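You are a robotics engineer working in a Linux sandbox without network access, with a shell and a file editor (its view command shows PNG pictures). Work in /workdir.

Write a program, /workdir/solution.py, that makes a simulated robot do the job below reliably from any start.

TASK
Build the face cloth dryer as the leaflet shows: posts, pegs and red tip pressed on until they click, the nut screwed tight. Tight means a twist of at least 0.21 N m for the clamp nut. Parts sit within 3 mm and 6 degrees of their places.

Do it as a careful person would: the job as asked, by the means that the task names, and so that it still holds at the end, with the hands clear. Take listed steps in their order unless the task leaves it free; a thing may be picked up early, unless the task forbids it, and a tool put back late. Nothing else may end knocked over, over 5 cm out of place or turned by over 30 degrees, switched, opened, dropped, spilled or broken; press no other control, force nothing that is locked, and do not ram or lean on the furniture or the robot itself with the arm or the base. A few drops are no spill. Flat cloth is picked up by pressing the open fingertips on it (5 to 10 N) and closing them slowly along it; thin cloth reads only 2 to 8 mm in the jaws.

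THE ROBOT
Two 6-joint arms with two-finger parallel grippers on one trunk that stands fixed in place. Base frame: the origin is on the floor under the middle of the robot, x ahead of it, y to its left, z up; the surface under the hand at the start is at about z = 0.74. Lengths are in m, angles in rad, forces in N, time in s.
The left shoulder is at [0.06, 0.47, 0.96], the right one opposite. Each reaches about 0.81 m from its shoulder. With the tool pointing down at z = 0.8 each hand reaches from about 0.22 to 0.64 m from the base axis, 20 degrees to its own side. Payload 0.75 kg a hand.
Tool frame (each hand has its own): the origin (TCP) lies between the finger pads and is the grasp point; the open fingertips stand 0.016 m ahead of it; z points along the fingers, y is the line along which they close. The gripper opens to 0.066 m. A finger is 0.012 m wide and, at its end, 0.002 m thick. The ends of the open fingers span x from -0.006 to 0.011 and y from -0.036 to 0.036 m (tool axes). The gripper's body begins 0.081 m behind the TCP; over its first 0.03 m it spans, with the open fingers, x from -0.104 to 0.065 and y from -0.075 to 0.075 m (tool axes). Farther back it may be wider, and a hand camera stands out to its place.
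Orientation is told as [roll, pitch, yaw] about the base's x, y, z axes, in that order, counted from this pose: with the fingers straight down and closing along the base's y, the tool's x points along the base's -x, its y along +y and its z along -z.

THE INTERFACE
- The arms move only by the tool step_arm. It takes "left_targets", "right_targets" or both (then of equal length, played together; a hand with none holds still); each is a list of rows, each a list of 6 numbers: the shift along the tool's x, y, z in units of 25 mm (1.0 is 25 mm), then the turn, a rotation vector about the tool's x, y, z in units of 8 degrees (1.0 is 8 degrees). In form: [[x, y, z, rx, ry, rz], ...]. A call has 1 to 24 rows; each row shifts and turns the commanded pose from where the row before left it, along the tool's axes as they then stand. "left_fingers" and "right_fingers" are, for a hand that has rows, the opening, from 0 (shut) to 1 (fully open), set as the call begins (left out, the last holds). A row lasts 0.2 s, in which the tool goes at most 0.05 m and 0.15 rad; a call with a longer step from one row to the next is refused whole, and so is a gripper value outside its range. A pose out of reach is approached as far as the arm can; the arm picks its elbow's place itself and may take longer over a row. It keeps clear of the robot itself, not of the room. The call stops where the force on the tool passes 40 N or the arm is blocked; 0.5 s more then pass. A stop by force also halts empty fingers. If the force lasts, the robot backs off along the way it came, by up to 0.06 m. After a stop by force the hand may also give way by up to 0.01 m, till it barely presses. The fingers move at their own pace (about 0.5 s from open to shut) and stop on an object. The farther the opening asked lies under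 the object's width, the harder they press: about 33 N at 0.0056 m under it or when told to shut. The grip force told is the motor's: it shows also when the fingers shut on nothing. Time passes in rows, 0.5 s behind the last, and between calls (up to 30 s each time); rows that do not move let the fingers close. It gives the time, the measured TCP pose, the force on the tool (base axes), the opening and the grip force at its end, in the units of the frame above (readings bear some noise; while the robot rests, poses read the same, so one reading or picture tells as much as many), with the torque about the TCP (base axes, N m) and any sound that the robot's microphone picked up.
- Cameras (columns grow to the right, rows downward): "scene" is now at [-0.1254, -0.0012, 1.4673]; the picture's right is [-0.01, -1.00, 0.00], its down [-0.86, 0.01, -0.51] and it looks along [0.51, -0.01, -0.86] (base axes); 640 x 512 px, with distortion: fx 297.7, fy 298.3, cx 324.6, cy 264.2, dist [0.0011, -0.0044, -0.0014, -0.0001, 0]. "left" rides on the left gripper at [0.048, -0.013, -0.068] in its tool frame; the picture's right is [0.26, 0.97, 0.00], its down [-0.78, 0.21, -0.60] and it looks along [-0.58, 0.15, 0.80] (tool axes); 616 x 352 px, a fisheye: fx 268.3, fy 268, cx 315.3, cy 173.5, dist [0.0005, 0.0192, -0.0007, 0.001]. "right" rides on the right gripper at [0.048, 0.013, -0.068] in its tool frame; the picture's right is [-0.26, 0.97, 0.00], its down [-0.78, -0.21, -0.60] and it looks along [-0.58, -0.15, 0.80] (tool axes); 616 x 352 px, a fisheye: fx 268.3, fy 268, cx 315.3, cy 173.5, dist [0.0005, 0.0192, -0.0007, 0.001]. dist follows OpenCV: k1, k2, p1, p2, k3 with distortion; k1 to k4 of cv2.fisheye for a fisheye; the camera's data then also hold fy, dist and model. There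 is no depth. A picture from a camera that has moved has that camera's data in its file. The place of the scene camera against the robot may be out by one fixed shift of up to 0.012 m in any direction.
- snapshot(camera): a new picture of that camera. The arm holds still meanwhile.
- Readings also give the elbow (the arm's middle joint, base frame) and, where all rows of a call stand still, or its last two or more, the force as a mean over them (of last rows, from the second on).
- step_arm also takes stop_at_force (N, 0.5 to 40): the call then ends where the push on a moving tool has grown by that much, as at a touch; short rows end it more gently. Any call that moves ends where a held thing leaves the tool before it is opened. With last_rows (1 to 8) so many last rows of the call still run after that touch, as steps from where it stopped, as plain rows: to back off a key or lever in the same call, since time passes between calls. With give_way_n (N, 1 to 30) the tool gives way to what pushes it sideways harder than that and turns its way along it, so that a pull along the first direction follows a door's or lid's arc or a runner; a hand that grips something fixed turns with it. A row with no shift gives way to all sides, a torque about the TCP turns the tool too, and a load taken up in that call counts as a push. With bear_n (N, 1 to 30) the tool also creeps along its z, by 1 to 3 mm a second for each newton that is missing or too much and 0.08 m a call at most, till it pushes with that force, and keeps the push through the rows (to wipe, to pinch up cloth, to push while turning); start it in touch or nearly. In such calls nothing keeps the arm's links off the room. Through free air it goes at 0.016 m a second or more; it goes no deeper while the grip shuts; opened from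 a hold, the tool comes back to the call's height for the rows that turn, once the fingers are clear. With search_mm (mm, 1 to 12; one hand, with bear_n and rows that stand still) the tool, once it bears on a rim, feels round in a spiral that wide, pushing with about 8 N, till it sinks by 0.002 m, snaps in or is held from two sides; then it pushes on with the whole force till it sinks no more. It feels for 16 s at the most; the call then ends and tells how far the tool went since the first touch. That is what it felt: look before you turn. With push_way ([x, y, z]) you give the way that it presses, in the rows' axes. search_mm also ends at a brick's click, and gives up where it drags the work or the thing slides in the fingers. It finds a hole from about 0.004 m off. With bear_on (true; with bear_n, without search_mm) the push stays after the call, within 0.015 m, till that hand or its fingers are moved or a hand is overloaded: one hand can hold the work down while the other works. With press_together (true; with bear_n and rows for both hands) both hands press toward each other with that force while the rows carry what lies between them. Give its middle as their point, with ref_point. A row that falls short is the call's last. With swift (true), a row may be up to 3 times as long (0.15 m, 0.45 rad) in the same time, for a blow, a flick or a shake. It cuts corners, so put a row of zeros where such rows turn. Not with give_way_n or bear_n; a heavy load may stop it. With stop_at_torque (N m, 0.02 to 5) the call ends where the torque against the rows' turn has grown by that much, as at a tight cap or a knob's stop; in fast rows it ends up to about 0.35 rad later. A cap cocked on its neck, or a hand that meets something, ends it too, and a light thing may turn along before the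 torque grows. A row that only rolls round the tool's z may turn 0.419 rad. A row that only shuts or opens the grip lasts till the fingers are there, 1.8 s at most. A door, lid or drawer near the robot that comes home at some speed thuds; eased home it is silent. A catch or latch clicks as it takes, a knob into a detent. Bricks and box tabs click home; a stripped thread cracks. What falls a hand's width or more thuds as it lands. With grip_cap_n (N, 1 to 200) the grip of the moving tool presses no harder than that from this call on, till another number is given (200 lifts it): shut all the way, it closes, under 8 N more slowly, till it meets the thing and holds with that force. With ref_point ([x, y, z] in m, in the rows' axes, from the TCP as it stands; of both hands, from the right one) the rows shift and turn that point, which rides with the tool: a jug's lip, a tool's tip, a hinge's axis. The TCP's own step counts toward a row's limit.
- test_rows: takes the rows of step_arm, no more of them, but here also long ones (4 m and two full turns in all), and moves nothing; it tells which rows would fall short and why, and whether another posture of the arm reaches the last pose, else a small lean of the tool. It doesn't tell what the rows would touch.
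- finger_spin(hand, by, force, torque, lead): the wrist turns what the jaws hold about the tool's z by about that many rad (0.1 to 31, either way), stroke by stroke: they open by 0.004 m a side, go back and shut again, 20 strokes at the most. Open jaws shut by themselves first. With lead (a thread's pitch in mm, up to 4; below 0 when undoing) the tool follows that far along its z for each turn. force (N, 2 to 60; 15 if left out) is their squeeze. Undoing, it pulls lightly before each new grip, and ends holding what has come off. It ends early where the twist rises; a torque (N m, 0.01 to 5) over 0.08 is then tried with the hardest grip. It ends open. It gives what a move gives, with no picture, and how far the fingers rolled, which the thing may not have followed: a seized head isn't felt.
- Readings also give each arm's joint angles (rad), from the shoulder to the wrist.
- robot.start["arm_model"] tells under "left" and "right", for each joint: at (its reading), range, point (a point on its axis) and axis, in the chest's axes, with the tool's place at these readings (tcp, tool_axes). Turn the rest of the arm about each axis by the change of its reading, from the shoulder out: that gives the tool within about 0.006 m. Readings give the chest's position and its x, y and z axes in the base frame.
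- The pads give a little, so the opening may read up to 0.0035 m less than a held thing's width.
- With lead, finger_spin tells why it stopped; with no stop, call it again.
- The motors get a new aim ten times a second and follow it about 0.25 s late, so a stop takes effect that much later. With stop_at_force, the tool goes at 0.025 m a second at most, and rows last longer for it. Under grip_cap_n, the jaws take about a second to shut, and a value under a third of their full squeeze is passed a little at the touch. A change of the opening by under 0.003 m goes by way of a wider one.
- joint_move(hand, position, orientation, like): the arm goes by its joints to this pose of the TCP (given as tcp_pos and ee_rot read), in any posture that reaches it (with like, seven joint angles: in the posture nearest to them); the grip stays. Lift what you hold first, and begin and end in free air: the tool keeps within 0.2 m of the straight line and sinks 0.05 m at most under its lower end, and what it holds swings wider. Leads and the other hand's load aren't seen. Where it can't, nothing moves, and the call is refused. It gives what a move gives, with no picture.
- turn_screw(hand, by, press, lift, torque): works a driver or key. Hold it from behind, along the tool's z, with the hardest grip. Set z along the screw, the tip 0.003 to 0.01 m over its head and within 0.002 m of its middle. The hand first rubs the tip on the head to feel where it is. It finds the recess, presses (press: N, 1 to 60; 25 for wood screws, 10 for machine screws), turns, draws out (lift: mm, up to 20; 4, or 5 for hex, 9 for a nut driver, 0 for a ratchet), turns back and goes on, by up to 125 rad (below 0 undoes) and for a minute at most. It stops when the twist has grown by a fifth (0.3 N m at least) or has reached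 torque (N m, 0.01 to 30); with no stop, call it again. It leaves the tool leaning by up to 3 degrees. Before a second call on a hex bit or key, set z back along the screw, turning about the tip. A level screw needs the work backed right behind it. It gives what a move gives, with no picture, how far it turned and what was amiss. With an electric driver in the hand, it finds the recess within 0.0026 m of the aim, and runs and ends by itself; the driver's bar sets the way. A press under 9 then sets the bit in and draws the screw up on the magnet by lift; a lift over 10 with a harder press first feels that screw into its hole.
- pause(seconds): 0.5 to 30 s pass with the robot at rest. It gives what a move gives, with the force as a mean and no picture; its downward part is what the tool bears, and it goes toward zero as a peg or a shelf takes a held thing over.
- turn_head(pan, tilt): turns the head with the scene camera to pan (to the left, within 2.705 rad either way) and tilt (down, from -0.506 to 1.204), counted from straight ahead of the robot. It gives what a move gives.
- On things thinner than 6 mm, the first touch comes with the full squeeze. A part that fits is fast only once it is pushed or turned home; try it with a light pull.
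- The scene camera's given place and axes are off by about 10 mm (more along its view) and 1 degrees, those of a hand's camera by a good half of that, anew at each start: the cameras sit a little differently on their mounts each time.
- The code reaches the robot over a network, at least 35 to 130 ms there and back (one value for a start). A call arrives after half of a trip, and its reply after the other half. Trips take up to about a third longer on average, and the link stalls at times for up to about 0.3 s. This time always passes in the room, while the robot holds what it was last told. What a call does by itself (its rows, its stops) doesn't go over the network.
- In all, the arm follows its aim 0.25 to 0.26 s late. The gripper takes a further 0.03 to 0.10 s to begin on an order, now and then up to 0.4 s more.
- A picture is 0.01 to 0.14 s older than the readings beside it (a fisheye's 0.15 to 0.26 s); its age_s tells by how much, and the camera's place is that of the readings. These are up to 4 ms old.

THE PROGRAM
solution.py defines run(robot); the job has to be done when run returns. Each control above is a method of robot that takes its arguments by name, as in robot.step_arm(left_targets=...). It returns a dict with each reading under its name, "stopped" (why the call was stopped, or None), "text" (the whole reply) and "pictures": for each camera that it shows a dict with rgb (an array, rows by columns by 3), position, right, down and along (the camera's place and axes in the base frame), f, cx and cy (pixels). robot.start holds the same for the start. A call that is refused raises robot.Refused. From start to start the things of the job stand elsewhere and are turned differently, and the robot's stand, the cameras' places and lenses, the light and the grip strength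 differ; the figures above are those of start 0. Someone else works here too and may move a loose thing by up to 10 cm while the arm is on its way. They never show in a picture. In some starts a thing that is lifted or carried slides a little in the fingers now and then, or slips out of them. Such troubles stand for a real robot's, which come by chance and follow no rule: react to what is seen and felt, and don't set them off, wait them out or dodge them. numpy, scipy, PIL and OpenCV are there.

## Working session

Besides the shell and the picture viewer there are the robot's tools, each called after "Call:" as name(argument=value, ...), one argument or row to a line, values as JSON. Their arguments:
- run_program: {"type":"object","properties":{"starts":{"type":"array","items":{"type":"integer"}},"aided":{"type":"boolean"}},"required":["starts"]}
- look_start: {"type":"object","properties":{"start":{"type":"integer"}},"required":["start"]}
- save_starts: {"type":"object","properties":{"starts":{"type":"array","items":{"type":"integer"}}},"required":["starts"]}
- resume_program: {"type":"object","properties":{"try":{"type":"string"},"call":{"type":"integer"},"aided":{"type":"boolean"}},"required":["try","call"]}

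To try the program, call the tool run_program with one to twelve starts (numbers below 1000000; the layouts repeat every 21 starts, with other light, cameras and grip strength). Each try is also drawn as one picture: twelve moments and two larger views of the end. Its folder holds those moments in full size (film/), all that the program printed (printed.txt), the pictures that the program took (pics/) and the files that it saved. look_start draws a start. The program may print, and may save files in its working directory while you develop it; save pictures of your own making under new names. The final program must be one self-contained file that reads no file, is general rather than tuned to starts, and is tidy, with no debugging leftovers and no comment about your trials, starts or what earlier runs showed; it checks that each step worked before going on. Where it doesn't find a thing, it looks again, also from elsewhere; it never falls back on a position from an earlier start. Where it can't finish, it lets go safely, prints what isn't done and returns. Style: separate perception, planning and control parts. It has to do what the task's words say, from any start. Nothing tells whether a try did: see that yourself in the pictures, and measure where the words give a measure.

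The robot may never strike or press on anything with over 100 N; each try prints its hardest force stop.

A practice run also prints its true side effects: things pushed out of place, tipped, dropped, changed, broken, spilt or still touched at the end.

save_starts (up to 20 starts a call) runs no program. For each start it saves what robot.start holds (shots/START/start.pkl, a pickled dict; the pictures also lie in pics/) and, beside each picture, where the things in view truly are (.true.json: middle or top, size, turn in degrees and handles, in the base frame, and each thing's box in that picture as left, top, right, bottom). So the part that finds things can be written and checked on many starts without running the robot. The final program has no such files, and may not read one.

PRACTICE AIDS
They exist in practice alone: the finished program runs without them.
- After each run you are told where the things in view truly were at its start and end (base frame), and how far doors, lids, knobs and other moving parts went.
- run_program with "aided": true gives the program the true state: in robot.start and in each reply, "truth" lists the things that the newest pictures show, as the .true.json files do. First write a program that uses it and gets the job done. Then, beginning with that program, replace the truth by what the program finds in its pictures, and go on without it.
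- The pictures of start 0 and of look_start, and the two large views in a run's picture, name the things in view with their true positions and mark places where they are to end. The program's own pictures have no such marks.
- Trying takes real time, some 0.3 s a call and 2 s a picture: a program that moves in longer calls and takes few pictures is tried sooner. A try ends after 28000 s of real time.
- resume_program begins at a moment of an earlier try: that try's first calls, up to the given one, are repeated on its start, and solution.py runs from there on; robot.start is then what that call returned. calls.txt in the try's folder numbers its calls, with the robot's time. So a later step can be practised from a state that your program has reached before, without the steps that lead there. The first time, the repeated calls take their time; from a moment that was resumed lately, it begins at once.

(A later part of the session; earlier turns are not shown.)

```bash
cd /workdir/src; cat a_geometry.py b_kinematics.py c_shapes.py
```

```text
from contextlib import contextmanager
from functools import cached_property
from itertools import islice, product

import cv2
import numpy as np
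from scipy.linalg import block_diag
from scipy.ndimage import binary_dilation
from scipy.sparse.csgraph import dijkstra
from scipy.spatial import ConvexHull, cKDTree
from scipy.spatial.transform import Rotation
from scipy.stats import theilslopes

MM = 1e-3
DEG = np.pi / 180
EX, EY, EZ = np.eye(3)


# ======================================================================
# Geometry: rigid frames are 4 x 4 matrices
# ======================================================================

def unit(v):
    v = np.asarray(v, float)
    return v / np.maximum(np.linalg.norm(v, axis=-1, keepdims=True), 1e-12)


def rot(vector):
    """The rotation matrix of a rotation vector."""
    return cv2.Rodrigues(np.asarray(vector, float))[0]


def rotvec(R):
    """The rotation vector of a rotation matrix."""
    axis = np.array([R[2, 1] - R[1, 2], R[0, 2] - R[2, 0], R[1, 0] - R[0, 1]]) / 2
    sine, cosine = np.linalg.norm(axis), (np.trace(R) - 1) / 2
    if sine < 1e-6:
        return axis if cosine > 0 else cv2.Rodrigues(np.ascontiguousarray(R))[0].ravel()
    return axis / sine * np.arctan2(sine, cosine)


def rx(a):
    c, s = np.cos(a), np.sin(a)
    return np.array([[1, 0, 0], [0, c, -s], [0, s, c]])


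def ry(a):
    c, s = np.cos(a), np.sin(a)
    return np.array([[c, 0, s], [0, 1, 0], [-s, 0, c]])


def rz(a):
    c, s = np.cos(a), np.sin(a)
    return np.array([[c, -s, 0], [s, c, 0], [0, 0, 1]])


def frame(R=None, p=None):
    T = np.eye(4)
    if R is not None:
        T[:3, :3] = R
    if p is not None:
        T[:3, 3] = p
    return T


def shift(x=0.0, y=0.0, z=0.0):
    return frame(p=(x, y, z))


def inv(T):
    return frame(T[:3, :3].T, -T[:3, :3].T @ T[:3, 3])


def apply(T, points):
    return np.asarray(points) @ T[:3, :3].T + T[:3, 3]


def apply_each(frames, point):
    return frames[:, :3, :3] @ point + frames[:, :3, 3]


def nudge(T, twist):
    """T shifted by twist[:3] and turned about its own origin by twist[3:], in outer axes."""
    return frame(rot(twist[3:]) @ T[:3, :3], T[:3, 3] + twist[:3])


def offset(A, B):
    """The twist that nudges B onto A."""
    return np.concatenate([A[:3, 3] - B[:3, 3], rotvec(A[:3, :3] @ B[:3, :3].T)])


def raised(T, height):
    return shift(z=height) @ T


def wrap(angle, period=2 * np.pi):
    return (angle + period / 2) % period - period / 2


def heading(v):
    return np.arctan2(v[1], v[0])


def angle_between(a, b):
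    return np.arccos(np.clip(unit(a) @ unit(b), -1, 1))


def turn_onto(a, b):
    """The least rotation that takes direction a onto direction b."""
    axis = np.cross(a, b)
    if np.linalg.norm(axis) < 1e-9:
        axis = np.cross(a, np.eye(3)[np.argmin(np.abs(a))])
    return rot(unit(axis) * angle_between(a, b))


def regular(corners, radius, phase=0.0):
    a = phase + 2 * np.pi * np.arange(corners) / corners
    return radius * np.stack([np.cos(a), np.sin(a)], 1)


def hexagon(across_flats):
    """A hexagon with a flat facing +x."""
    return regular(6, across_flats / np.sqrt(3), np.pi / 6)


def rectangle(x0, x1, y0, y1):
    return np.array([[x0, y0], [x1, y0], [x1, y1], [x0, y1]], float)


def thinned(points, spacing):
    """The points in their order, without those that lie too near an earlier one."""
    tree, free = cKDTree(points), np.ones(len(points), bool)
    kept = []
    for i in range(len(points)):
        if free[i]:
            kept.append(i)
            free[tree.query_ball_point(points[i], spacing)] = False
    return points[kept]


class Shape:
    """A rigid body as convex solids and as samples along its edges. It is built in mm."""

    def __init__(self, spacing=1.5, symmetry=1, spine=None):
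        """symmetry: how many turns about its z look alike, 0 if round. spine: a frame along its main bar."""
        self.spacing, self.symmetry, self.spine = spacing, symmetry, spine
        self.corners = []
        self.planes = []
        self._samples = []

    def _add(self, at, centre, tangent, first, second, fillet, kind):
        """kind: 0 an edge between two faces, 1 a hole's rim, 2 and 3 the flanks of a cylinder."""
        centre = np.atleast_2d(centre)
        R = at[:3, :3]
        columns = [apply(at, centre) * MM]
        columns += [np.broadcast_to(v, centre.shape) @ R.T for v in (tangent, first, second)]
        columns += [np.full((len(centre), 1), value) for value in (fillet * MM, kind)]
        self._samples.append(np.hstack(columns))

    def _count(self, length):
        return max(2, int(round(length / self.spacing)))

    def edge(self, a, b, first, second, fillet=0.0, kind=0, at=np.eye(4)):
        a, b, first, second = np.array(a, float), np.array(b, float), unit(first), unit(second)
        n = self._count(np.linalg.norm(b - a))
        along = (np.arange(n)[:, None] + 0.75) / (n + 0.5)
        inward = fillet * (first + second) / (1 + first @ second)
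        self._add(at, a + along * (b - a) - inward, unit(b - a), first, second, fillet, kind)

    def solid(self, corners, at=np.eye(4)):
        corners = apply(at, corners) * MM
        self.corners.append(corners)
        box = np.c_[np.vstack([np.eye(3), -np.eye(3)]), np.r_[-corners.max(0), corners.min(0)]]
        self.planes.append(np.unique(np.vstack([ConvexHull(corners).equations, box]).round(7) + 0.0, axis=0))

    def loft(self, sections, fillet=0.0, rims=(-1, 1), at=np.eye(4)):
        """A bar through level convex anticlockwise polygons, each with its z, from the bottom up."""
        rings = [np.c_[polygon, np.full(len(polygon), z)] for z, polygon in sections]
        sides = [unit(np.cross(np.roll(a, -1, 0) - a, b - a)) for a, b in zip(rings, rings[1:])]
        for a, b, faces in zip(rings, rings[1:], sides):
            for i in range(len(a) if b[0, 2] - a[0, 2] > 3 else 0):
                self.edge(a[i], b[i], faces[i - 1], faces[i], fillet, at=at)
            self.solid(np.vstack([a, b]), at)
        ends = [np.tile(way * EZ, (len(rings[0]), 1)) if way in rims else faces for way, faces in ((-1, sides[0]), (1, sides[-1]))]
        for ring, below, above in zip(rings, ends[:1] + sides, sides + ends[1:]):
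            for i in range(len(ring) if below[0] @ above[0] < 0.95 else 0):
                self.edge(ring[i - 1], ring[i], below[i - 1], above[i - 1], fillet, at=at)

    def prism(self, polygon, z0, z1, fillet=0.0, at=np.eye(4)):
        self.loft([(z0, polygon), (z1, polygon)], fillet, at=at)

    def spigot(self, outline, root, end, lead_in, taper, fillet=0.0):
        """A bar from its root to a tapered end; outline gives its polygon for an inset."""
        way = int(np.sign(end - root))
        self.loft([(root, outline(0)), (end - way * lead_in, outline(0)), (end, outline(taper))][::way], fillet, (way,))

    def block(self, x0, x1, y0, y1, z0, z1):
        self.solid([[*p, z] for p in rectangle(x0, x1, y0, y1) for z in (z0, z1)])

    def circle(self, radius, z, way, fillet=0.0, hole=False, at=np.eye(4)):
        n = max(12, self._count(2 * np.pi * radius))
        out = np.c_[regular(n, 1.0), np.zeros(n)]
        centre = out * (radius - fillet) + EZ * (z - way * fillet)
        self._add(at, centre, np.cross(EZ, out), way * EZ, -out if hole else out, fillet, int(hole))

    def cylinder(self, radius, z0, z1, fillet=0.0, rims=(-1, 1), filled=True, at=np.eye(4)):
        for way in rims:
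            self.circle(radius, z1 if way > 0 else z0, way, fillet, at=at)
        n = self._count(z1 - z0)
        axis = EZ * (z0 + (z1 - z0) * (np.arange(n)[:, None] + 0.75) / (n + 0.5))
        for kind in (2, 3):
            self._add(at, axis, EZ, EX, EX, radius, kind)
        if filled:
            ring = regular(16 if radius < 20 else 28, radius)
            self.solid([[*p, z] for p in ring for z in (z0, z1)], at)

    def opening(self, polygon, z, way=1, at=np.eye(4)):
        """The rim of a polygonal hole in a level face."""
        for a, b in zip(polygon, np.roll(polygon, -1, 0)):
            self.edge([*a, z], [*b, z], way * EZ, [a[1] - b[1], b[0] - a[0], 0], kind=1, at=at)

    def done(self):
        rows = np.vstack(self._samples)
        self.centre, self.tangent, self.first, self.second = (rows[:, i:i + 3] for i in (0, 3, 6, 9))
        self.fillet, self.kind = rows[:, 12], rows[:, 13].astype(int)
        every = np.vstack(self.corners)
        self.low, self.high = every.min(0), every.max(0)
        self.middle = (self.low + self.high) / 2
        self.radius = np.linalg.norm(every - self.middle, axis=1).max()
        self.all_planes = np.vstack(self.planes)
        self.starts = np.cumsum([0] + [len(p) for p in self.planes[:-1]])
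        return self

    def skins(self, spacing):
        """For each solid, points about this far apart all over its surface."""
        skins = []
        for corners, planes in zip(self.corners, self.planes):
            points = []
            for a, b, c in corners[ConvexHull(corners).simplices]:
                n = int(max(np.linalg.norm([b - a, c - b, a - c], axis=1)) / spacing * 2) + 1
                u, v = np.array([(i, j) for i in range(n + 1) for j in range(n + 1 - i)]).T / n
                points.append(a + u[:, None] * (b - a) + v[:, None] * (c - a))
            points = np.vstack(points)
            on_faces = (points @ planes[:, :3].T + planes[:, 3] > -1e-6).sum(1)
            skins.append(thinned(points[np.argsort(-on_faces, kind="stable")], 0.8 * spacing))
        return skins

    @cached_property
    def coarse_skins(self):
        return self.skins(max(3 * MM, self.radius / 7))

    @cached_property
    def probes(self):
        """Points just inside the shape and points well outside it, counted from its middle."""
        rng = np.random.default_rng(0)
        inner = []
        for skin in self.skins(max(2 * MM, self.radius / 20)):
            towards = skin.mean(0) - skin
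            skin = skin + unit(towards) * np.minimum(1.5 * MM, np.linalg.norm(towards, axis=1, keepdims=True))
            inner.append(skin[rng.permutation(len(skin))[:max(2, int(2.5 * len(skin) ** 0.5 / len(self.corners) ** 0.3))]])
        gap = 3.5 * MM + self.radius / 20
        around = rng.uniform(self.low - 2 * gap, self.high + 2 * gap, (4000, 3))
        shell = around[np.abs(self.distance(around) - gap) < 1 * MM][:40]
        return np.vstack(inner) - self.middle, shell - self.middle

    @cached_property
    def rests(self):
        """Rotations in which it may rest: upright first, then on the widest faces of its hull."""
        hull = ConvexHull(np.vstack(self.corners))
        a, b, c = hull.points[hull.simplices].transpose(1, 0, 2)
        downs = [-EZ]
        for i in np.argsort(-np.linalg.norm(np.cross(b - a, c - a), axis=1)):
            if len(downs) < 8 and all(angle_between(hull.equations[i, :3], down) > 0.45 for down in downs):
                downs.append(hull.equations[i, :3])
        return np.array([turn_onto(down, -EZ) for down in downs])

    @cached_property
    def turn_scale(self):
        """For each axis, the turn that moves the far corners by one metre."""
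        half = (self.high - self.low) / 2
        return 1 / np.sqrt((half ** 2).sum() - half ** 2)

    @cached_property
    def least_shadow(self):
        x, y, z = np.sort(self.high - self.low)
        return min(x * y, ConvexHull(np.vstack(self.corners)).volume / z * 2)

    @cached_property
    def copies(self):
        """The turns about its z that leave it looking the same."""
        count = self.symmetry or 24
        return np.array([frame(rz(2 * np.pi * k / count)) for k in range(count)])

    @cached_property
    def lookalikes(self):
        """Changes of pose, none at first, that leave most of its outline where it is."""
        if self.spine is not None:
            return [self.spine @ frame(rz(k * np.pi / 4) @ rx(flip)) @ inv(self.spine) for flip in (0, np.pi) for k in range(8)]
        return [frame(rz(k * np.pi / 9)) for k in range(3 if self.symmetry == 6 else 1)]

    def differs(self, A, B):
        """Whether two poses put the shape in clearly different places."""
        if np.linalg.norm(apply(A, self.middle) - apply(B, self.middle)) > 5 * MM:
            return True
        return (np.linalg.norm(offset(A, B)[3:]) if self.symmetry == 1 else angle_between(A[:3, 2], B[:3, 2])) > 0.4

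    def hides(self, points, eye, margin=-0.25 * MM):
        """Which points the solids, grown by the margin, hide from the eye."""
        normals, depth = self.all_planes[:, :3], self.all_planes[:, 3] - margin
        at_point, at_eye = points @ normals.T + depth, normals @ eye + depth
        slope = at_eye - at_point
        crossing = -at_point / np.where(np.abs(slope) < 1e-12, 1e-12, slope)
        enter = np.maximum.reduceat(np.where(slope < 0, crossing, 0.0), self.starts, axis=1)
        leave = np.minimum.reduceat(np.where(slope >= 0, crossing, 1.0), self.starts, axis=1)
        return (np.maximum(enter, 0) < np.minimum(leave, 1)).any(1)

    def distance(self, points):
        """A lower bound of each point's distance from the solids; below 0 inside."""
        result = np.full(len(points), np.inf)
        for planes in self.planes:
            np.minimum(result, (planes[:, :3] @ points.T + planes[:, 3:]).max(0), out=result)
        return result

    def edges_from(self, eye):
        """All samples as seen from the eye: points, outward ways, and which are seen, on the outline."""
        sight = unit(eye - self.centre)
        faces_a = np.einsum("ij,ij->i", self.first, sight)
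        faces_b = np.einsum("ij,ij->i", self.second, sight)
        across = unit(np.cross(self.tangent, sight))
        between = unit(self.first + self.second)
        flank, rim = self.kind >= 2, self.kind == 1
        side = np.where(flank, 5 - 2 * self.kind, np.sign(np.einsum("ij,ij->i", across, between)))
        outline = flank | ((faces_a > 0) != (faces_b > 0))
        seen = np.where(rim, faces_a > 0.08, flank | (faces_a > 0) | (faces_b > 0))
        outward = np.where((outline & ~rim)[:, None], across * side[:, None], between)
        points = self.centre + outward * self.fillet[:, None]
        return points, np.where(rim[:, None], self.second, outward), seen, outline & ~rim


# ======================================================================
# Kinematics of one arm
# ======================================================================

def _turns(axis, angles):
    """Rotations about a coordinate axis (1 is y, 2 is z), one for each angle."""
    i, j = ((2, 0), (0, 1))[axis - 1]
    R = np.zeros((len(angles), 3, 3))
    R[:, axis, axis] = 1
    R[:, i, i] = R[:, j, j] = np.cos(angles)
    R[:, j, i] = np.sin(angles)
    R[:, i, j] = -R[:, j, i]
    return R


class Chain:
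    """Waist, shoulder, elbow, forearm roll, wrist pitch and wrist roll."""

    UPPER = np.array([0.05955, 0.0, 0.3])
    FORE, HAND = 0.2997, 0.1995
    LOW = np.array([-3.05, -1.81, 0.035, -3.05, -1.83, -3.05])
    HIGH = np.array([3.05, 1.22, 3.10, 3.05, 2.19, 3.05])

    def __init__(self, shoulder):
        self.shoulder = np.array(shoulder, float)

    def links(self, q):
        """Elbows, wrists and tool frames for rows of joint angles."""
        q = np.atleast_2d(q)
        R = _turns(2, q[:, 0]) @ _turns(1, q[:, 1])
        elbow = self.shoulder + R @ self.UPPER
        R = R @ _turns(1, q[:, 2])
        wrist = elbow + R[:, :, 2] * self.FORE
        T = np.tile(np.eye(4), (len(q), 1, 1))
        T[:, :3, :3] = R @ _turns(2, q[:, 3]) @ _turns(1, q[:, 4]) @ _turns(2, q[:, 5])
        T[:, :3, 3] = wrist + T[:, :3, 2] * self.HAND
        return elbow, wrist, T

    def tool(self, q):
        return self.links(q)[2][0]

    def jacobian(self, q):
        """How the tool's twist, in base axes, follows the joints."""
        elbow, wrist, T = (x[0] for x in self.links(q))
        side, fore = rz(q[0])[:, 1], unit(wrist - elbow)
        axes = np.array([EZ, side, side, fore, rot(fore * q[3]) @ side, T[:3, 2]])
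        pivots = np.array([self.shoulder, self.shoulder, elbow, wrist, wrist, wrist])
        return np.vstack([np.cross(axes, T[:3, 3] - pivots).T, axes.T])

    def solve(self, T):
        """Both wrist postures for each tool frame, (n, 2, 6); not a number where out of reach."""
        T = np.reshape(T, (-1, 4, 4))
        way = T[:, :3, 3] - T[:, :3, 2] * self.HAND - self.shoulder
        upper, crook = np.linalg.norm(self.UPPER), np.arctan2(self.UPPER[0], self.UPPER[2])
        cosine = ((way ** 2).sum(1) - upper ** 2 - self.FORE ** 2) / (2 * upper * self.FORE)
        bend = np.where(np.abs(cosine) < 1, np.arccos(np.clip(cosine, -1, 1)), np.nan)
        waist = np.arctan2(way[:, 1], way[:, 0])
        lean = np.arctan2(np.hypot(way[:, 0], way[:, 1]), way[:, 2]) - crook
        lean = lean - np.arctan2(self.FORE * np.sin(bend), upper + self.FORE * np.cos(bend))
        M = (_turns(2, waist) @ _turns(1, lean + bend + crook)).transpose(0, 2, 1) @ T[:, :3, :3]
        postures = [[waist, lean, bend + crook, np.arctan2(s * M[:, 1, 2], s * M[:, 0, 2]),
                     s * np.arccos(np.clip(M[:, 2, 2], -1, 1)), np.arctan2(s * M[:, 2, 1], -s * M[:, 2, 0])]
                    for s in (1, -1)]
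        return np.array(postures).transpose(2, 0, 1)

    def nearest(self, T, q):
        """For each tool frame the posture nearest to its q, unwrapped; limits are not heeded."""
        steps = wrap(self.solve(T) - np.reshape(q, (-1, 1, 6)))
        first = np.abs(steps[:, 0]).sum(1, keepdims=True) <= np.abs(steps[:, 1]).sum(1, keepdims=True)
        return (q + np.where(first, steps[:, 0], steps[:, 1])).reshape(np.shape(T)[:-2] + (6,))


# ======================================================================
# Shapes of the parts, of their trays and of the gripper (in mm)
# ======================================================================

def foot_shape(thick=8.7, dome=12, boss=14.87, hole=14.15):
    s = Shape(1.5, symmetry=6)
    s.cylinder(boss, dome, 36, 0.3)
    s.opening(hexagon(hole), 36)
    s.solid([[*p, z] for radius, z in ((85, 0), (85, thick), (22, dome)) for p in regular(28, radius)])
    s.spacing = 4
    s.cylinder(85, 0, thick, 0.5, filled=False)
    return s.done()


def dish_shape():
    s = Shape(2, symmetry=0)
    s.cylinder(20.2, 5.6, 18)
    s.circle(15.5, 18, 1, hole=True)
    s.spacing = 4
    s.circle(66.5, 0, -1)
    s.circle(70, 18, 1)
    s.circle(67, 18, 1, hole=True)
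    s.solid([[*p, z] for p in regular(28, 66.5) for z in (0, 5.6)])
    ring = regular(20, 1.0)
    for a, b in zip(ring, np.roll(ring, -1, 0)):
        s.solid([[*(p * r), z] for p in (a, b) for r, z in ((64.5, 0), (66.5, 0), (67.9, 18), (70, 18))])
    return s.done()


def coupler_shape(flange=4.8, body=13.5, hole=13.4, low=12.3):
    s = Shape(1.2, symmetry=6)
    s.cylinder(18, 0, flange, 0.4)
    s.cylinder(body, flange, 38, 0.4)
    s.opening(hexagon(hole), 38)
    s.opening(hexagon(low), 0, -1)
    return s.done()


def hub_shape(face=20, boss=14, hole=14.3, out=28, long=11.25, wide=10.2):
    s = Shape(1.5, symmetry=6)
    s.cylinder(boss, face, 36)
    s.opening(hexagon(hole), 36)
    for k in range(6):
        s.opening(rectangle(out - long / 2, out + long / 2, -wide / 2, wide / 2), face, at=frame(rz(k * np.pi / 3)))
    s.spacing = 2.5
    s.cylinder(42, 0, face)
    return s.done()


def cover_shape(disc=2.7, cap=18.3, hole=4.5):
    s = Shape(1.5, symmetry=0)
    s.cylinder(cap, disc, 16)
    s.circle(hole, 16, 1, hole=True)
    s.spacing = 2.5
    s.cylinder(40, 0, disc)
    return s.done()


def nut_shape(r=15.5, h=13.2, hole=4.2, collar=9.75, under=3.6, sink=4.8):
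    s = Shape(1.2, symmetry=0)
    s.cylinder(r, under, h)
    s.cylinder(collar, 0, under, rims=(-1,))
    s.circle(hole, h, 1, hole=True)
    s.circle(sink, 0, -1, hole=True)
    return s.done()


def tip_shape(r=8.5, h=15.4, f=0.2, sink=4.7):
    s = Shape(1.0, symmetry=0)
    s.cylinder(r, 0, h, f)
    s.circle(sink, 0, -1, hole=True)
    return s.done()


def arm_shape(h=9.7, w=8.6, tw=9.75, tl=10.85, td=15.9, pr=3.3, ph=10.9, px=94.4, end=99.8, start=5.2, f=0.2, c=1.0, t=1.0, pf=0.7):
    s = Shape(1.2, spine=frame(ry(np.pi / 2), np.array([end - start, 0, h]) / 2 * MM))
    s.spigot(lambda inset: rectangle(inset - tl / 2, tl / 2 - inset, inset - tw / 2, tw / 2 - inset), 0, -td, c, t)
    s.cylinder(pr, h, h + ph, pf, rims=(1,), at=shift(px))
    s.spacing = 2.5
    s.prism(rectangle(-start, end, -w / 2, w / 2), 0, h, f)
    return s.done()


def peg_shape(xb=15.9, top=27.9, L=63.6, w=10.3, jo=4.5, ji=0.2, to=7.8, ti=5.1, mi=2.0, mo=6.15, ch=13.7, r=7.5, f=0.1, sink=3.9):
    s = Shape(1.3, spine=shift(xb * MM, 0, (top - L / 2) * MM))
    s.cylinder(r, 0, ch, f)
    s.circle(sink, 0, -1, hole=True)
    s.block(6, xb - 4, -3, 3, 2, ch - 2)
    s.spacing = 1.8
    for side in (1, -1):
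        sections = ((top - L, ji, jo), (top - L / 2, mi, mo), (top, ti, to))
        s.loft([(z, rectangle(*sorted([side * a, side * b]), -w / 2, w / 2)) for z, a, b in sections], at=shift(xb))
    return s.done()


def short_post_shape(lb=22, lt=16, ab=14, at=12, body=19, c=1.5, t=1.5, L=133):
    s = Shape(1.5, symmetry=6)
    s.spigot(lambda inset: hexagon(ab - 2 * inset), lb, 0, c, t)
    s.spigot(lambda inset: hexagon(at - 2 * inset), L - lt, L, c, t)
    s.spacing = 2.5
    s.prism(hexagon(body), lb, L - lt)
    return s.done()


def threaded_post_shape(lb=16, ab=13, zh=91.6, zt=126, af=14, r=3.9, body=19, c=1.4, t=1.4, L=162):
    s = Shape(1.5, symmetry=6)
    s.spigot(lambda inset: hexagon(ab - 2 * inset), lb, 0, c, t)
    s.spigot(lambda inset: hexagon(af - 2 * inset), zh, zt, c, t)
    s.cylinder(r, zt, L, 1, rims=(1,))
    s.spacing = 2.5
    s.prism(hexagon(body), lb, zh)
    return s.done()


def rack_shape():
    s = Shape(3)
    for k in range(6):
        for y in (0, -186):
            s.prism(rectangle(-9.85, 9.85, -9.85, 9.85), 0, 15, at=shift(52 * k, y))
            s.opening(rectangle(-5.7, 5.7, -5.7, 5.7), 15, at=shift(52 * k, y))
        s.prism(rectangle(-7.8, 7.8, -2.8, 2.8), 0, 15, at=shift(52 * k, -85))
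    s.spacing = 5
    s.prism(rectangle(-29, 288, -243.8, 23.9), -8, 0)
    return s.done()


def board_shape(x0=114, x1=205, y0=234.3, y1=34.8, half=11.8, high=15):
    s = Shape(3)
    for y in (0, -60):
        s.prism(rectangle(-half, half, -half, half), 0, high, at=shift(0, y))
    s.spacing = 5
    s.prism(rectangle(-x0, x1, -y0, y1), -8, 0)
    return s.done()


def leaflet_shape(half=210.5, high=260, ridge=148, deep=175):
    """A card folded like a tent, with the middle of its front's lower edge at the origin."""
    s = Shape(6)
    s.prism(np.array([[0, 0], [deep, 0], [ridge, high]]), -half, half, at=frame(rx(np.pi / 2)))
    return s.done()


def slab_shape(*bounds):
    s = Shape(10)
    s.prism(rectangle(*bounds[:4]), *bounds[4:])
    return s.done()


def palm_shape():
    """All of the gripper behind the fingers: rail, camera, body and motor."""
    s = Shape(10)
    s.prism(rectangle(-30, 22, -77, 77), -100, -73)
    s.block(20, 62, -23, 23, -93, -68)
    s.block(-40, 30, -32, 32, -200, -100)
    s.block(-115, -36, -24, 24, -142, -95)
    return s.done()


def finger_shape(zt=16.6, a0=-1.6, a1=8.3, a2=0.07, a3=1.4, d0=-19.2, d1=17.6, d2=5, d3=22.8):
    """The finger on the tool's +y side, with its tip's inner face at y = 0."""
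    s = Shape(1.0)
    s.loft([(-31, rectangle(d0, d1, d2, d3)), (zt, rectangle(a0, a1, a2, a3))], rims=(1,))
    s.solid([[x, y, z] for z, xs, ys in ((-31, (-19.3, 17), (5, 22.8)), (-55, (-28, 20), (7, 29)),
                                         (-73, (-25, 20), (5, 32))) for x in xs for y in ys])
    bump = np.vstack([regular(12, 10.0) + [19, -48], [[17, -30]]])
    s.solid([[x, y, z] for x, z in bump for y in (6, 23 if z > -35 else 27.5)])
    return s.done()


FINGER = finger_shape()
FINGER_SKINS = FINGER.skins(3 * MM)
PALM = palm_shape()
LINK = slab_shape(-40, 40, -40, 40, -30, 330)


def finger_frames(opening):
    return shift(y=opening / 2), shift(y=-opening / 2) @ np.diag([1.0, -1, 1, 1])
```

```bash
cd /workdir/src; cat f_clearance.py g_parts.py
```

```text
# ======================================================================
# Planning: reach and clearance
# ======================================================================

class Cloud:
    """Balls that cover the skin of a rigid thing, in small groups for a quick first test."""

    def __init__(self, points, radii):
        groups = [np.arange(len(points))]
        while len(groups[0]) > 16:
            groups = [half for group in groups for half in
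                      np.array_split(group[np.argsort(points[group, np.ptp(points[group], axis=0).argmax()])], 2)]
        index = np.array([np.resize(group, len(groups[0])) for group in groups])
        self.points, self.radii = points[index], np.broadcast_to(radii, len(points))[index]
        self.centres = self.points.mean(1)
        self.bounds = (np.linalg.norm(self.points - self.centres[:, None], axis=2) + self.radii).max(1)

    def room(self, poses, obstacles, room):
        """The given room, or less where the obstacles come nearer. Deep overlaps are not told apart."""
        room = np.array(np.broadcast_to(room, len(poses)), float)
        if not len(poses):
            return room
        turns, places = poses[:, :3, :3].transpose(0, 2, 1), poses[:, None, :3, 3]
        centres = self.centres @ turns + places
        low, high = centres.min((0, 1)), centres.max((0, 1))
        for body in obstacles:
            shape, middle = body.shape, body.middle
            if np.maximum(low - middle, middle - high).max() > shape.radius + self.bounds.max() + room.max():
                continue
            back, live = inv(body.pose), np.flatnonzero(room > -4 * MM)
            local = apply(back, centres[live])
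            gap = np.maximum(shape.low - local, local - shape.high).max(2) - self.bounds
            i, group = np.nonzero(gap < room[live, None])
            near = shape.distance(local[i, group]) - self.bounds[group] < room[live[i]]
            i, group = live[i[near]], group[near]
            for part in range(0, len(i), 2000):
                k, g = i[part:part + 2000], group[part:part + 2000]
                points = apply(back, self.points[g] @ turns[k] + places[k]).reshape(-1, 3)
                np.minimum.at(room, k, (shape.distance(points).reshape(len(k), -1) - self.radii[g]).min(1))
        return room


def finger_cloud():
    fine, coarse = np.vstack(FINGER.skins(2.5 * MM)), np.vstack(FINGER.skins(7 * MM))
    points = np.vstack([fine[fine[:, 2] > -8 * MM], coarse[coarse[:, 2] <= -8 * MM]])
    return Cloud(points, 3 * MM * ramp(points[:, 2], 0, -50 * MM))


FINGER_CLOUD = finger_cloud()
PALM_CLOUD = Cloud(np.vstack(PALM.skins(16 * MM)), 8 * MM)
LINK_BALL = Cloud(np.zeros((1, 3)), 55 * MM)
FINGERTIP = np.array([3.3, 0, 16.6]) * MM
WIDE_OPEN = 66 * MM


def gripper_room(tools, openings, obstacles, most=10 * MM):
    """How near the obstacles come to a gripper at each of these tool frames."""
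    aside = np.tile(np.eye(4), (len(tools), 1, 1))
    room = PALM_CLOUD.room(tools, obstacles, most)
    for side in (1, -1):
        aside[:, 1, 1], aside[:, 1, 3] = side, side * np.asarray(openings) / 2
        room = FINGER_CLOUD.room(tools @ aside, obstacles, room)
    return room


def gripper_bodies(tool, opening):
    return [Body("palm", PALM, pose=tool)] + [Body("finger", FINGER, pose=tool @ side) for side in finger_frames(opening)]


class Hand:
    """One arm as the planner knows it. Its joint angles are always those that would be read."""

    SWEEP = np.array([0.55, 0.55, 0.42, 0.18, 0.22, 0.1])

    def __init__(self, name, rig):
        self.name, self.rig = name, rig
        self.shoulder = rig.chain.shoulder
        self.rest = np.array([0.0, -0.75, 1.9, 0.0, 1.3, 0.0])
        self.joints = self.opening = self.load = self.grip = self.width = self.other = None

    @property
    def tool(self):
        return self.rig.tool(self.joints)

    def tools(self, q):
        return shift(*self.rig.errors[6:9]) @ self.rig.chain.links(q + self.rig.errors[:6])[2]

    def nearest(self, tools, q):
        errors = self.rig.errors
        return self.rig.chain.nearest(shift(*-errors[6:9]) @ tools, q + errors[:6]) - errors[:6]

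    @staticmethod
    def strain(q):
        """How unfit postures are for fine work; infinite for those that the arm cannot take."""
        slack = np.minimum(q - Chain.LOW, Chain.HIGH - q).min(-1)
        bend, wrist = q[..., 2] - 0.2, np.abs(q[..., 4])
        motor_in = wrist - 1.65 - 0.55 * ramp(np.cos(q[..., 5]) * np.sign(q[..., 4]), -0.8, 0.1)
        cost = 0.5 * ramp(slack, 0.3, 0.05) + 0.8 * ramp(bend, 0.75, 0.2) ** 2 + 0.4 * ramp(wrist, 0.35, 0.05)
        cost = cost + 0.1 * np.abs(q[..., 3]) + 0.02 * np.abs(q[..., 5])
        return np.where((slack > 0.04) & (bend > 0.2) & (motor_in < 0), cost, np.inf)

    def postures(self, tools, *side_trips):
        """For each tool frame the best posture and its strain, if short straight moves reach its side trips."""
        errors = self.rig.errors
        both = wrap(self.rig.chain.solve(shift(*-errors[6:9]) @ tools) - errors[:6])
        costs = self.strain(both)
        for trip in side_trips:
            i, k = np.nonzero(np.isfinite(costs))
            there = self.nearest(trip[i], both[i, k])
            costs[i, k] += np.where(np.abs(there - both[i, k]).max(1) < 0.9, 0.2 * self.strain(there), np.inf)
        return both[np.arange(len(both)), costs.argmin(1)], costs.min(1)

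    def link_room(self, q, obstacles, room):
        elbow, wrist, _ = self.rig.chain.links(q)
        balls = [(self.shoulder + 2 * elbow) / 3] + [elbow + share * (wrist - elbow) for share in np.linspace(0, 1, 7)]
        poses = np.tile(np.eye(4), (len(balls) * len(elbow), 1, 1))
        poses[:, :3, 3] = np.vstack(balls)
        return LINK_BALL.room(poses, obstacles, np.tile(np.broadcast_to(room, len(elbow)), len(balls))).reshape(len(balls), -1).min(0)

    def room(self, q, obstacles, most=30 * MM):
        """How near the obstacles come to the arm, with what it holds, in each posture."""
        tools = self.tools(q)
        room = self.link_room(q, obstacles, gripper_room(tools, self.opening, obstacles, most))
        return self.load.kind.cloud.room(tools @ inv(self.grip), obstacles, room) if self.load else room

    def bodies(self, q=None):
        """The arm as a set of obstacles."""
        q = self.joints if q is None else q
        elbow, wrist, _ = (x[0] for x in self.rig.chain.links(q))
        links = [Body("link", LINK, pose=frame(turn_onto(EZ, b - a), a)) for a, b in ((self.shoulder, elbow), (elbow, wrist))]
        return links + gripper_bodies(self.rig.tool(q), self.opening)


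def find_path(hand, goal, obstacles, front_edge, rng, margin=20 * MM):
    """Postures after the present one, with straight free ways between them, that end at the goal; or None."""
    ends = np.array([hand.joints, goal])
    room_at_ends = hand.room(ends, obstacles)
    least_x = min(front_edge + 0.04, hand.tools(ends)[:, 0, 3].min() - 5 * MM) if hand.load else 0.15

    def free(q):
        away = np.linalg.norm((q[:, None] - ends) * hand.SWEEP, axis=2)
        needed = np.minimum(margin, (room_at_ends - 1.5 * MM + 0.12 * away).min(1))
        ok = (np.isfinite(hand.strain(q)) | (away.min(1) < 0.02)) & (hand.tools(q)[:, 0, 3] > least_x)
        ok[ok] = hand.room(q[ok], obstacles, margin + MM) > needed[ok]
        return ok

    def way_free(a, b):
        steps = int(np.abs(b - a) @ hand.SWEEP / (14 * MM)) + 2
        return free(np.linspace(a, b, steps)[2::5]).all() and free(np.linspace(a, b, steps)).all()

    if way_free(*ends):
        return [goal]
    lifts = [hand.nearest(shift(z=up) @ hand.tools(ends) @ shift(z=-back), ends)
             for up in (0, 0.04, 0.09, 0.16) for back in (0, 0.04, 0.09) if up or back]
    lifts += [ends + [0, -a, a * b, 0, a * c, 0] for a in (0.2, 0.45) for b, c in ((0, 1), (0.7, 0))]
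    nodes, known = np.vstack([ends] + [q[free(q)] for q in (np.nan_to_num(np.vstack(lifts), nan=9.0),)]), {}
    for attempt in range(10):
        share = rng.random((min(40 + 20 * attempt, 140), 1))
        extra = ends[0] + share * (ends[1] - ends[0]) - [0, 0.25, 0, 0, 0, 0]
        extra = extra + rng.normal(size=extra.shape) * [0.2, 0.25, 0.25, 0.3, 0.4, 0.4] * (1 + 0.4 * (attempt % 5))
        nodes = np.vstack([nodes, extra[free(extra)]])
        steps = np.abs(nodes[:, None] - nodes)
        lengths = (steps * [1.7, 1.7, 1.3, 1, 1, 1]).max(2) + 0.5 * steps @ hand.SWEEP + 0.35
        for _ in range(60):
            for (a, b), ok in known.items():
                lengths[a, b] = lengths[b, a] = lengths[a, b] * ok
            before = dijkstra(lengths, indices=0, return_predecessors=True)[1]
            route = [1]
            while before[route[0]] >= 0:
                route.insert(0, before[route[0]])
            if route[0] != 0:
                break
            for a, b in zip(route, route[1:]):
                if (a, b) not in known:
                    known[a, b] = way_free(nodes[a], nodes[b])
                if not known[a, b]:
                    break
            else:
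                return list(nodes[route[1:]])
    return None


# ======================================================================
# Planning: the parts, how they are held and where they go
# ======================================================================

def pinch(centre, closing, width, tilts, depths, lever=0.0, along=None):
    """Grasps that close on a spot, with the tool tilted about the closing line from pointing down.

    Depths tell how far the fingertips reach past the spot, in mm. The lever tells, in mm, how far a
    push along the joint's axis passes the grip; it is None where the grip is unfit for joining.
    """
    down = along if along is not None else -EZ if abs(closing[2]) < 0.5 else EX
    grasps = []
    for tilt, depth, flip in product(tilts, depths, (1, -1)):
        z, y = rot(np.multiply(closing, tilt * DEG)) @ down, np.multiply(closing, flip)
        pose = frame(np.c_[np.cross(y, z), y, z], np.multiply(centre, MM)) @ shift(*(EZ * depth * MM - FINGERTIP))
        flaw = np.inf if lever is None else lever / 30 + 0.25 * (1 + z[2])
        grasps.append((pose, width * MM, 0.5 * ramp(depth, 5, 0) ** 2, flaw))
    return grasps


def round_pinch(height, width, depths, turns=1):
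    return [grasp for k in range(turns) for grasp in
            pinch((0, 0, height), rz(k * np.pi / 3 / turns) @ EY, width, (0, 10, 20, 30, 40, 50, 60), depths)]


ALL_ROUND = range(0, 360, 15)


def leaning_pinch(centre, closing, along, width, height):
    """Weak grasps on the edges of a bar, for when the tool has to lean across it."""
    grasps = []
    for lean in np.array([-22, -12, 12, 22]) * DEG:
        across = width * np.cos(lean) + height * abs(np.sin(lean))
        grasps += [(pose, wide, 0.5 + 2 * abs(lean), flaw) for pose, wide, _, flaw in
                   pinch(centre, rot(along * lean) @ closing, across, ALL_ROUND, (0,), lever=None, along=along)]
    return grasps


def arm_grasps():
    grasps = pinch((1, 0, 5), EY, 8.6, ALL_ROUND, (1, 3.5), lever=1)
    for x in (18, 32, 46, 60, 74, 84):
        grasps += pinch((x, 0, 5), EY, 8.6, ALL_ROUND, (1, 3.5), lever=None)
        grasps += pinch((x, 0, 5), EZ, 9.9, ALL_ROUND, (1, 3), lever=x if x < 40 else None)
    grasps += pinch((0, 0, -8), EY, 9.6, ALL_ROUND, (1, 3.5), lever=None) + pinch((0, 0, -9), EX, 11.1, ALL_ROUND, (1, 3.5), lever=None)
    grasps += pinch((94.4, 0, 16.5), EX, 6.6, ALL_ROUND, (0.5, 2.5), lever=None)
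    return grasps + [grasp for x in (20, 48, 76) for grasp in leaning_pinch((x, 0, 5), EZ, EX, 9.9, 8.6)]


def peg_grasps():
    grasps = pinch((0, 0, 8), EY, 14.9, ALL_ROUND, (1, 4), lever=0) + pinch((7.6, 0, 8), EX, 30.3, ALL_ROUND, (1, 4), lever=3)
    for z, thick in ((-27, 9.8), (-16, 11)):
        grasps += pinch((16, 0, z), EX, thick, ALL_ROUND, (1, 4), lever=None)
        grasps += pinch((16, 0, z), EY, 10.4, ALL_ROUND, (1, 4), lever=None)
    grasps += pinch((16, 0, 22), EX, 15, ALL_ROUND, (1, 4), lever=None) + pinch((-1, 0, 6.85), EZ, 13.7, ALL_ROUND, (1, 3), lever=None)
    return grasps + leaning_pinch((16, 0, -18), EX, EZ, 11, 10.3)


def nut_grasps():
    """Only grips along the wrist's axis can turn it."""
    aslant = [(*grasp[:3], np.inf) for grasp in round_pinch(8.5, 31, (1.5, 4))]
    return aslant + [(pose @ shift(FINGERTIP[0]), *rest) for pose, *rest in pinch((0, 0, 8.5), EY, 31, (0,), (5,))]


def post_grasps(heights):
    return [grasp for z in heights for grasp in pinch((0, 0, z), EX, 19, range(0, 105, 15), (7,), lever=z / 15)]


class Kind:
    """A sort of part. It meets its counterpart at `entry` over its seat and is clear of it at `clear`."""

    GAP = 4.5 * MM

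    def __init__(self, shape, colour, grasps, entry=0.0, clear=None, clicks=False, stands=True, spare=20):
        self.shape, self.colour, self.clicks, self.stands = shape, colour, clicks, stands
        self.entry, self.clear = entry * MM, (clear or entry) * MM
        self.lift = self.clear + spare * MM
        self.cloud = Cloud(np.vstack(shape.skins(max(2.5 * MM, shape.radius / 14))), 0.0)
        poses, widths, weakness, flaws = (np.array(column) for column in zip(*grasps))
        fits = self._fits(poses, widths)
        self.grips, self.widths, self.weakness, self.flaws = poses[fits], widths[fits], weakness[fits], flaws[fits]
        self.partners = {}

    def _fits(self, poses, widths):
        """Whether the fingers can come round the part to each pose and close to that width."""
        itself = [Body("", self.shape, pose=np.eye(4))]
        fits = gripper_room(poses, widths + 2 * MM, itself) > -0.5 * MM
        for back in (0, 0.012, 0.03):
            fits[fits] = gripper_room(poses[fits] @ shift(z=-back), widths[fits] + 2 * self.GAP, itself) > 2 * MM
        return fits

    @cached_property
    def approaches(self):
        """The ways to take the part from the table: tool frames, widths, costs and the grips that they end in.

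        Beside the grips themselves, the fingers may straddle a bar askew: it swings into line as they close.
        """
        ways = [(self.grips, self.widths, self.weakness, np.arange(len(self.grips)))]
        if self.shape.spine is not None:
            tips, steep = apply_each(self.grips, FINGERTIP), np.abs(self.grips[:, 1, 2])
            on_spine = apply(inv(self.shape.spine), tips)
            across = np.abs(self.grips[:, :3, 1] @ self.shape.spine[:3, 2]) < 0.1
            plain = (np.linalg.norm(on_spine[:, :2], axis=1) < 2 * MM) & across & (steep > 0.6) & (steep < 0.9)
            for angle in np.array([-50, -25, 25, 50]) * DEG:
                left = np.flatnonzero(plain)
                for width in np.arange(16, 50, 3) * MM:
                    poses = np.array([shift(*tips[i]) @ frame(ry(angle), ry(angle) @ -tips[i]) @ self.grips[i] for i in left]).reshape(-1, 4, 4)
                    fits = self._fits(poses, np.full(len(left), width))
                    ways.append((poses[fits], np.full(fits.sum(), width), self.weakness[left[fits]] + 0.5 + abs(angle), left[fits]))
                    left = left[~fits]
        return [np.concatenate(column) for column in zip(*ways)]

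    def flaw_of(self, grip):
        """The flaw of the listed grip that is most like this one."""
        grips = (self.shape.copies[:, None] @ self.grips).reshape(-1, 4, 4)
        apart = np.linalg.norm(apply_each(grips, FINGERTIP) - apply(grip, FINGERTIP), axis=1) / 0.03
        return self.flaws[np.argmin(apart + np.linalg.norm(grips[:, :3, :3] - grip[:3, :3], axis=(1, 2))) % len(self.grips)]


class Part(Body):
    def __init__(self, name, kind):
        super().__init__(name, kind.shape, kind.colour)
        self.kind = kind
        self.parent = self.seat = self.last_seen = None
        self.failures = self.doubts = 0

    def lose(self):
        self.last_seen, self.pose, self.parent = self.middle, None, None


def make_parts():
    """The parts by name."""
    kinds = {
        "foot": Kind(foot_shape(), "dark", round_pinch(24, 29.2, (8,), 4)),
        "dish": Kind(dish_shape(), "teal", round_pinch(13, 40.6, (2, 4.5)), 24),
        "short post": Kind(short_post_shape(), None, post_grasps((50, 75, 100)), 22, clicks=True, stands=False),
        "coupler": Kind(coupler_shape(), "teal", round_pinch(22, 26.8, (7,), 4), 16, clicks=True),
        "threaded post": Kind(threaded_post_shape(), None, post_grasps((40, 62, 84)), 16, clicks=True, stands=False),
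        "hub": Kind(hub_shape(), "white", round_pinch(29, 28, (3, 6), 4), 34.4, 70.4),
        "arm": Kind(arm_shape(), "teal", arm_grasps(), 15.9, stands=False),
        "cover": Kind(cover_shape(), "white", round_pinch(10, 36.4, (2.5, 5)), 27, 40.5),
        "nut": Kind(nut_shape(), "dark", nut_grasps(), 24.5, spare=13),
        "red tip": Kind(tip_shape(), "red", round_pinch(9, 17, (2, 5)), 10, clicks=True),
        "peg": Kind(peg_shape(), "yellow", peg_grasps(), 10.9, clicks=True, stands=False),
    }
    return {name: [Part(name, kind) for _ in range(6 if name in ("arm", "peg") else 1)] for name, kind in kinds.items()}


# The leaflet's steps: each part, the part that it goes on, and its seats there.
STEPS = [
    ("dish", "foot", [shift(z=12 * MM)]),
    ("short post", "foot", [shift(z=14 * MM)]),
    ("coupler", "short post", [shift(z=117 * MM)]),
    ("threaded post", "coupler", [shift(z=22 * MM)]),
    ("hub", "threaded post", [shift(z=91.6 * MM)]),
    ("arm", "hub", [frame(rz(k * np.pi / 3)) @ shift(28 * MM, 0, 20 * MM) for k in range(6)]),
    ("cover", "threaded post", [shift(z=121.5 * MM)]),
    ("nut", "threaded post", [shift(z=137.5 * MM)]),
    ("red tip", "threaded post", [shift(z=152 * MM)]),
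    ("peg", "arm", [shift(94.4 * MM, 0, 9.7 * MM)]),
]
```

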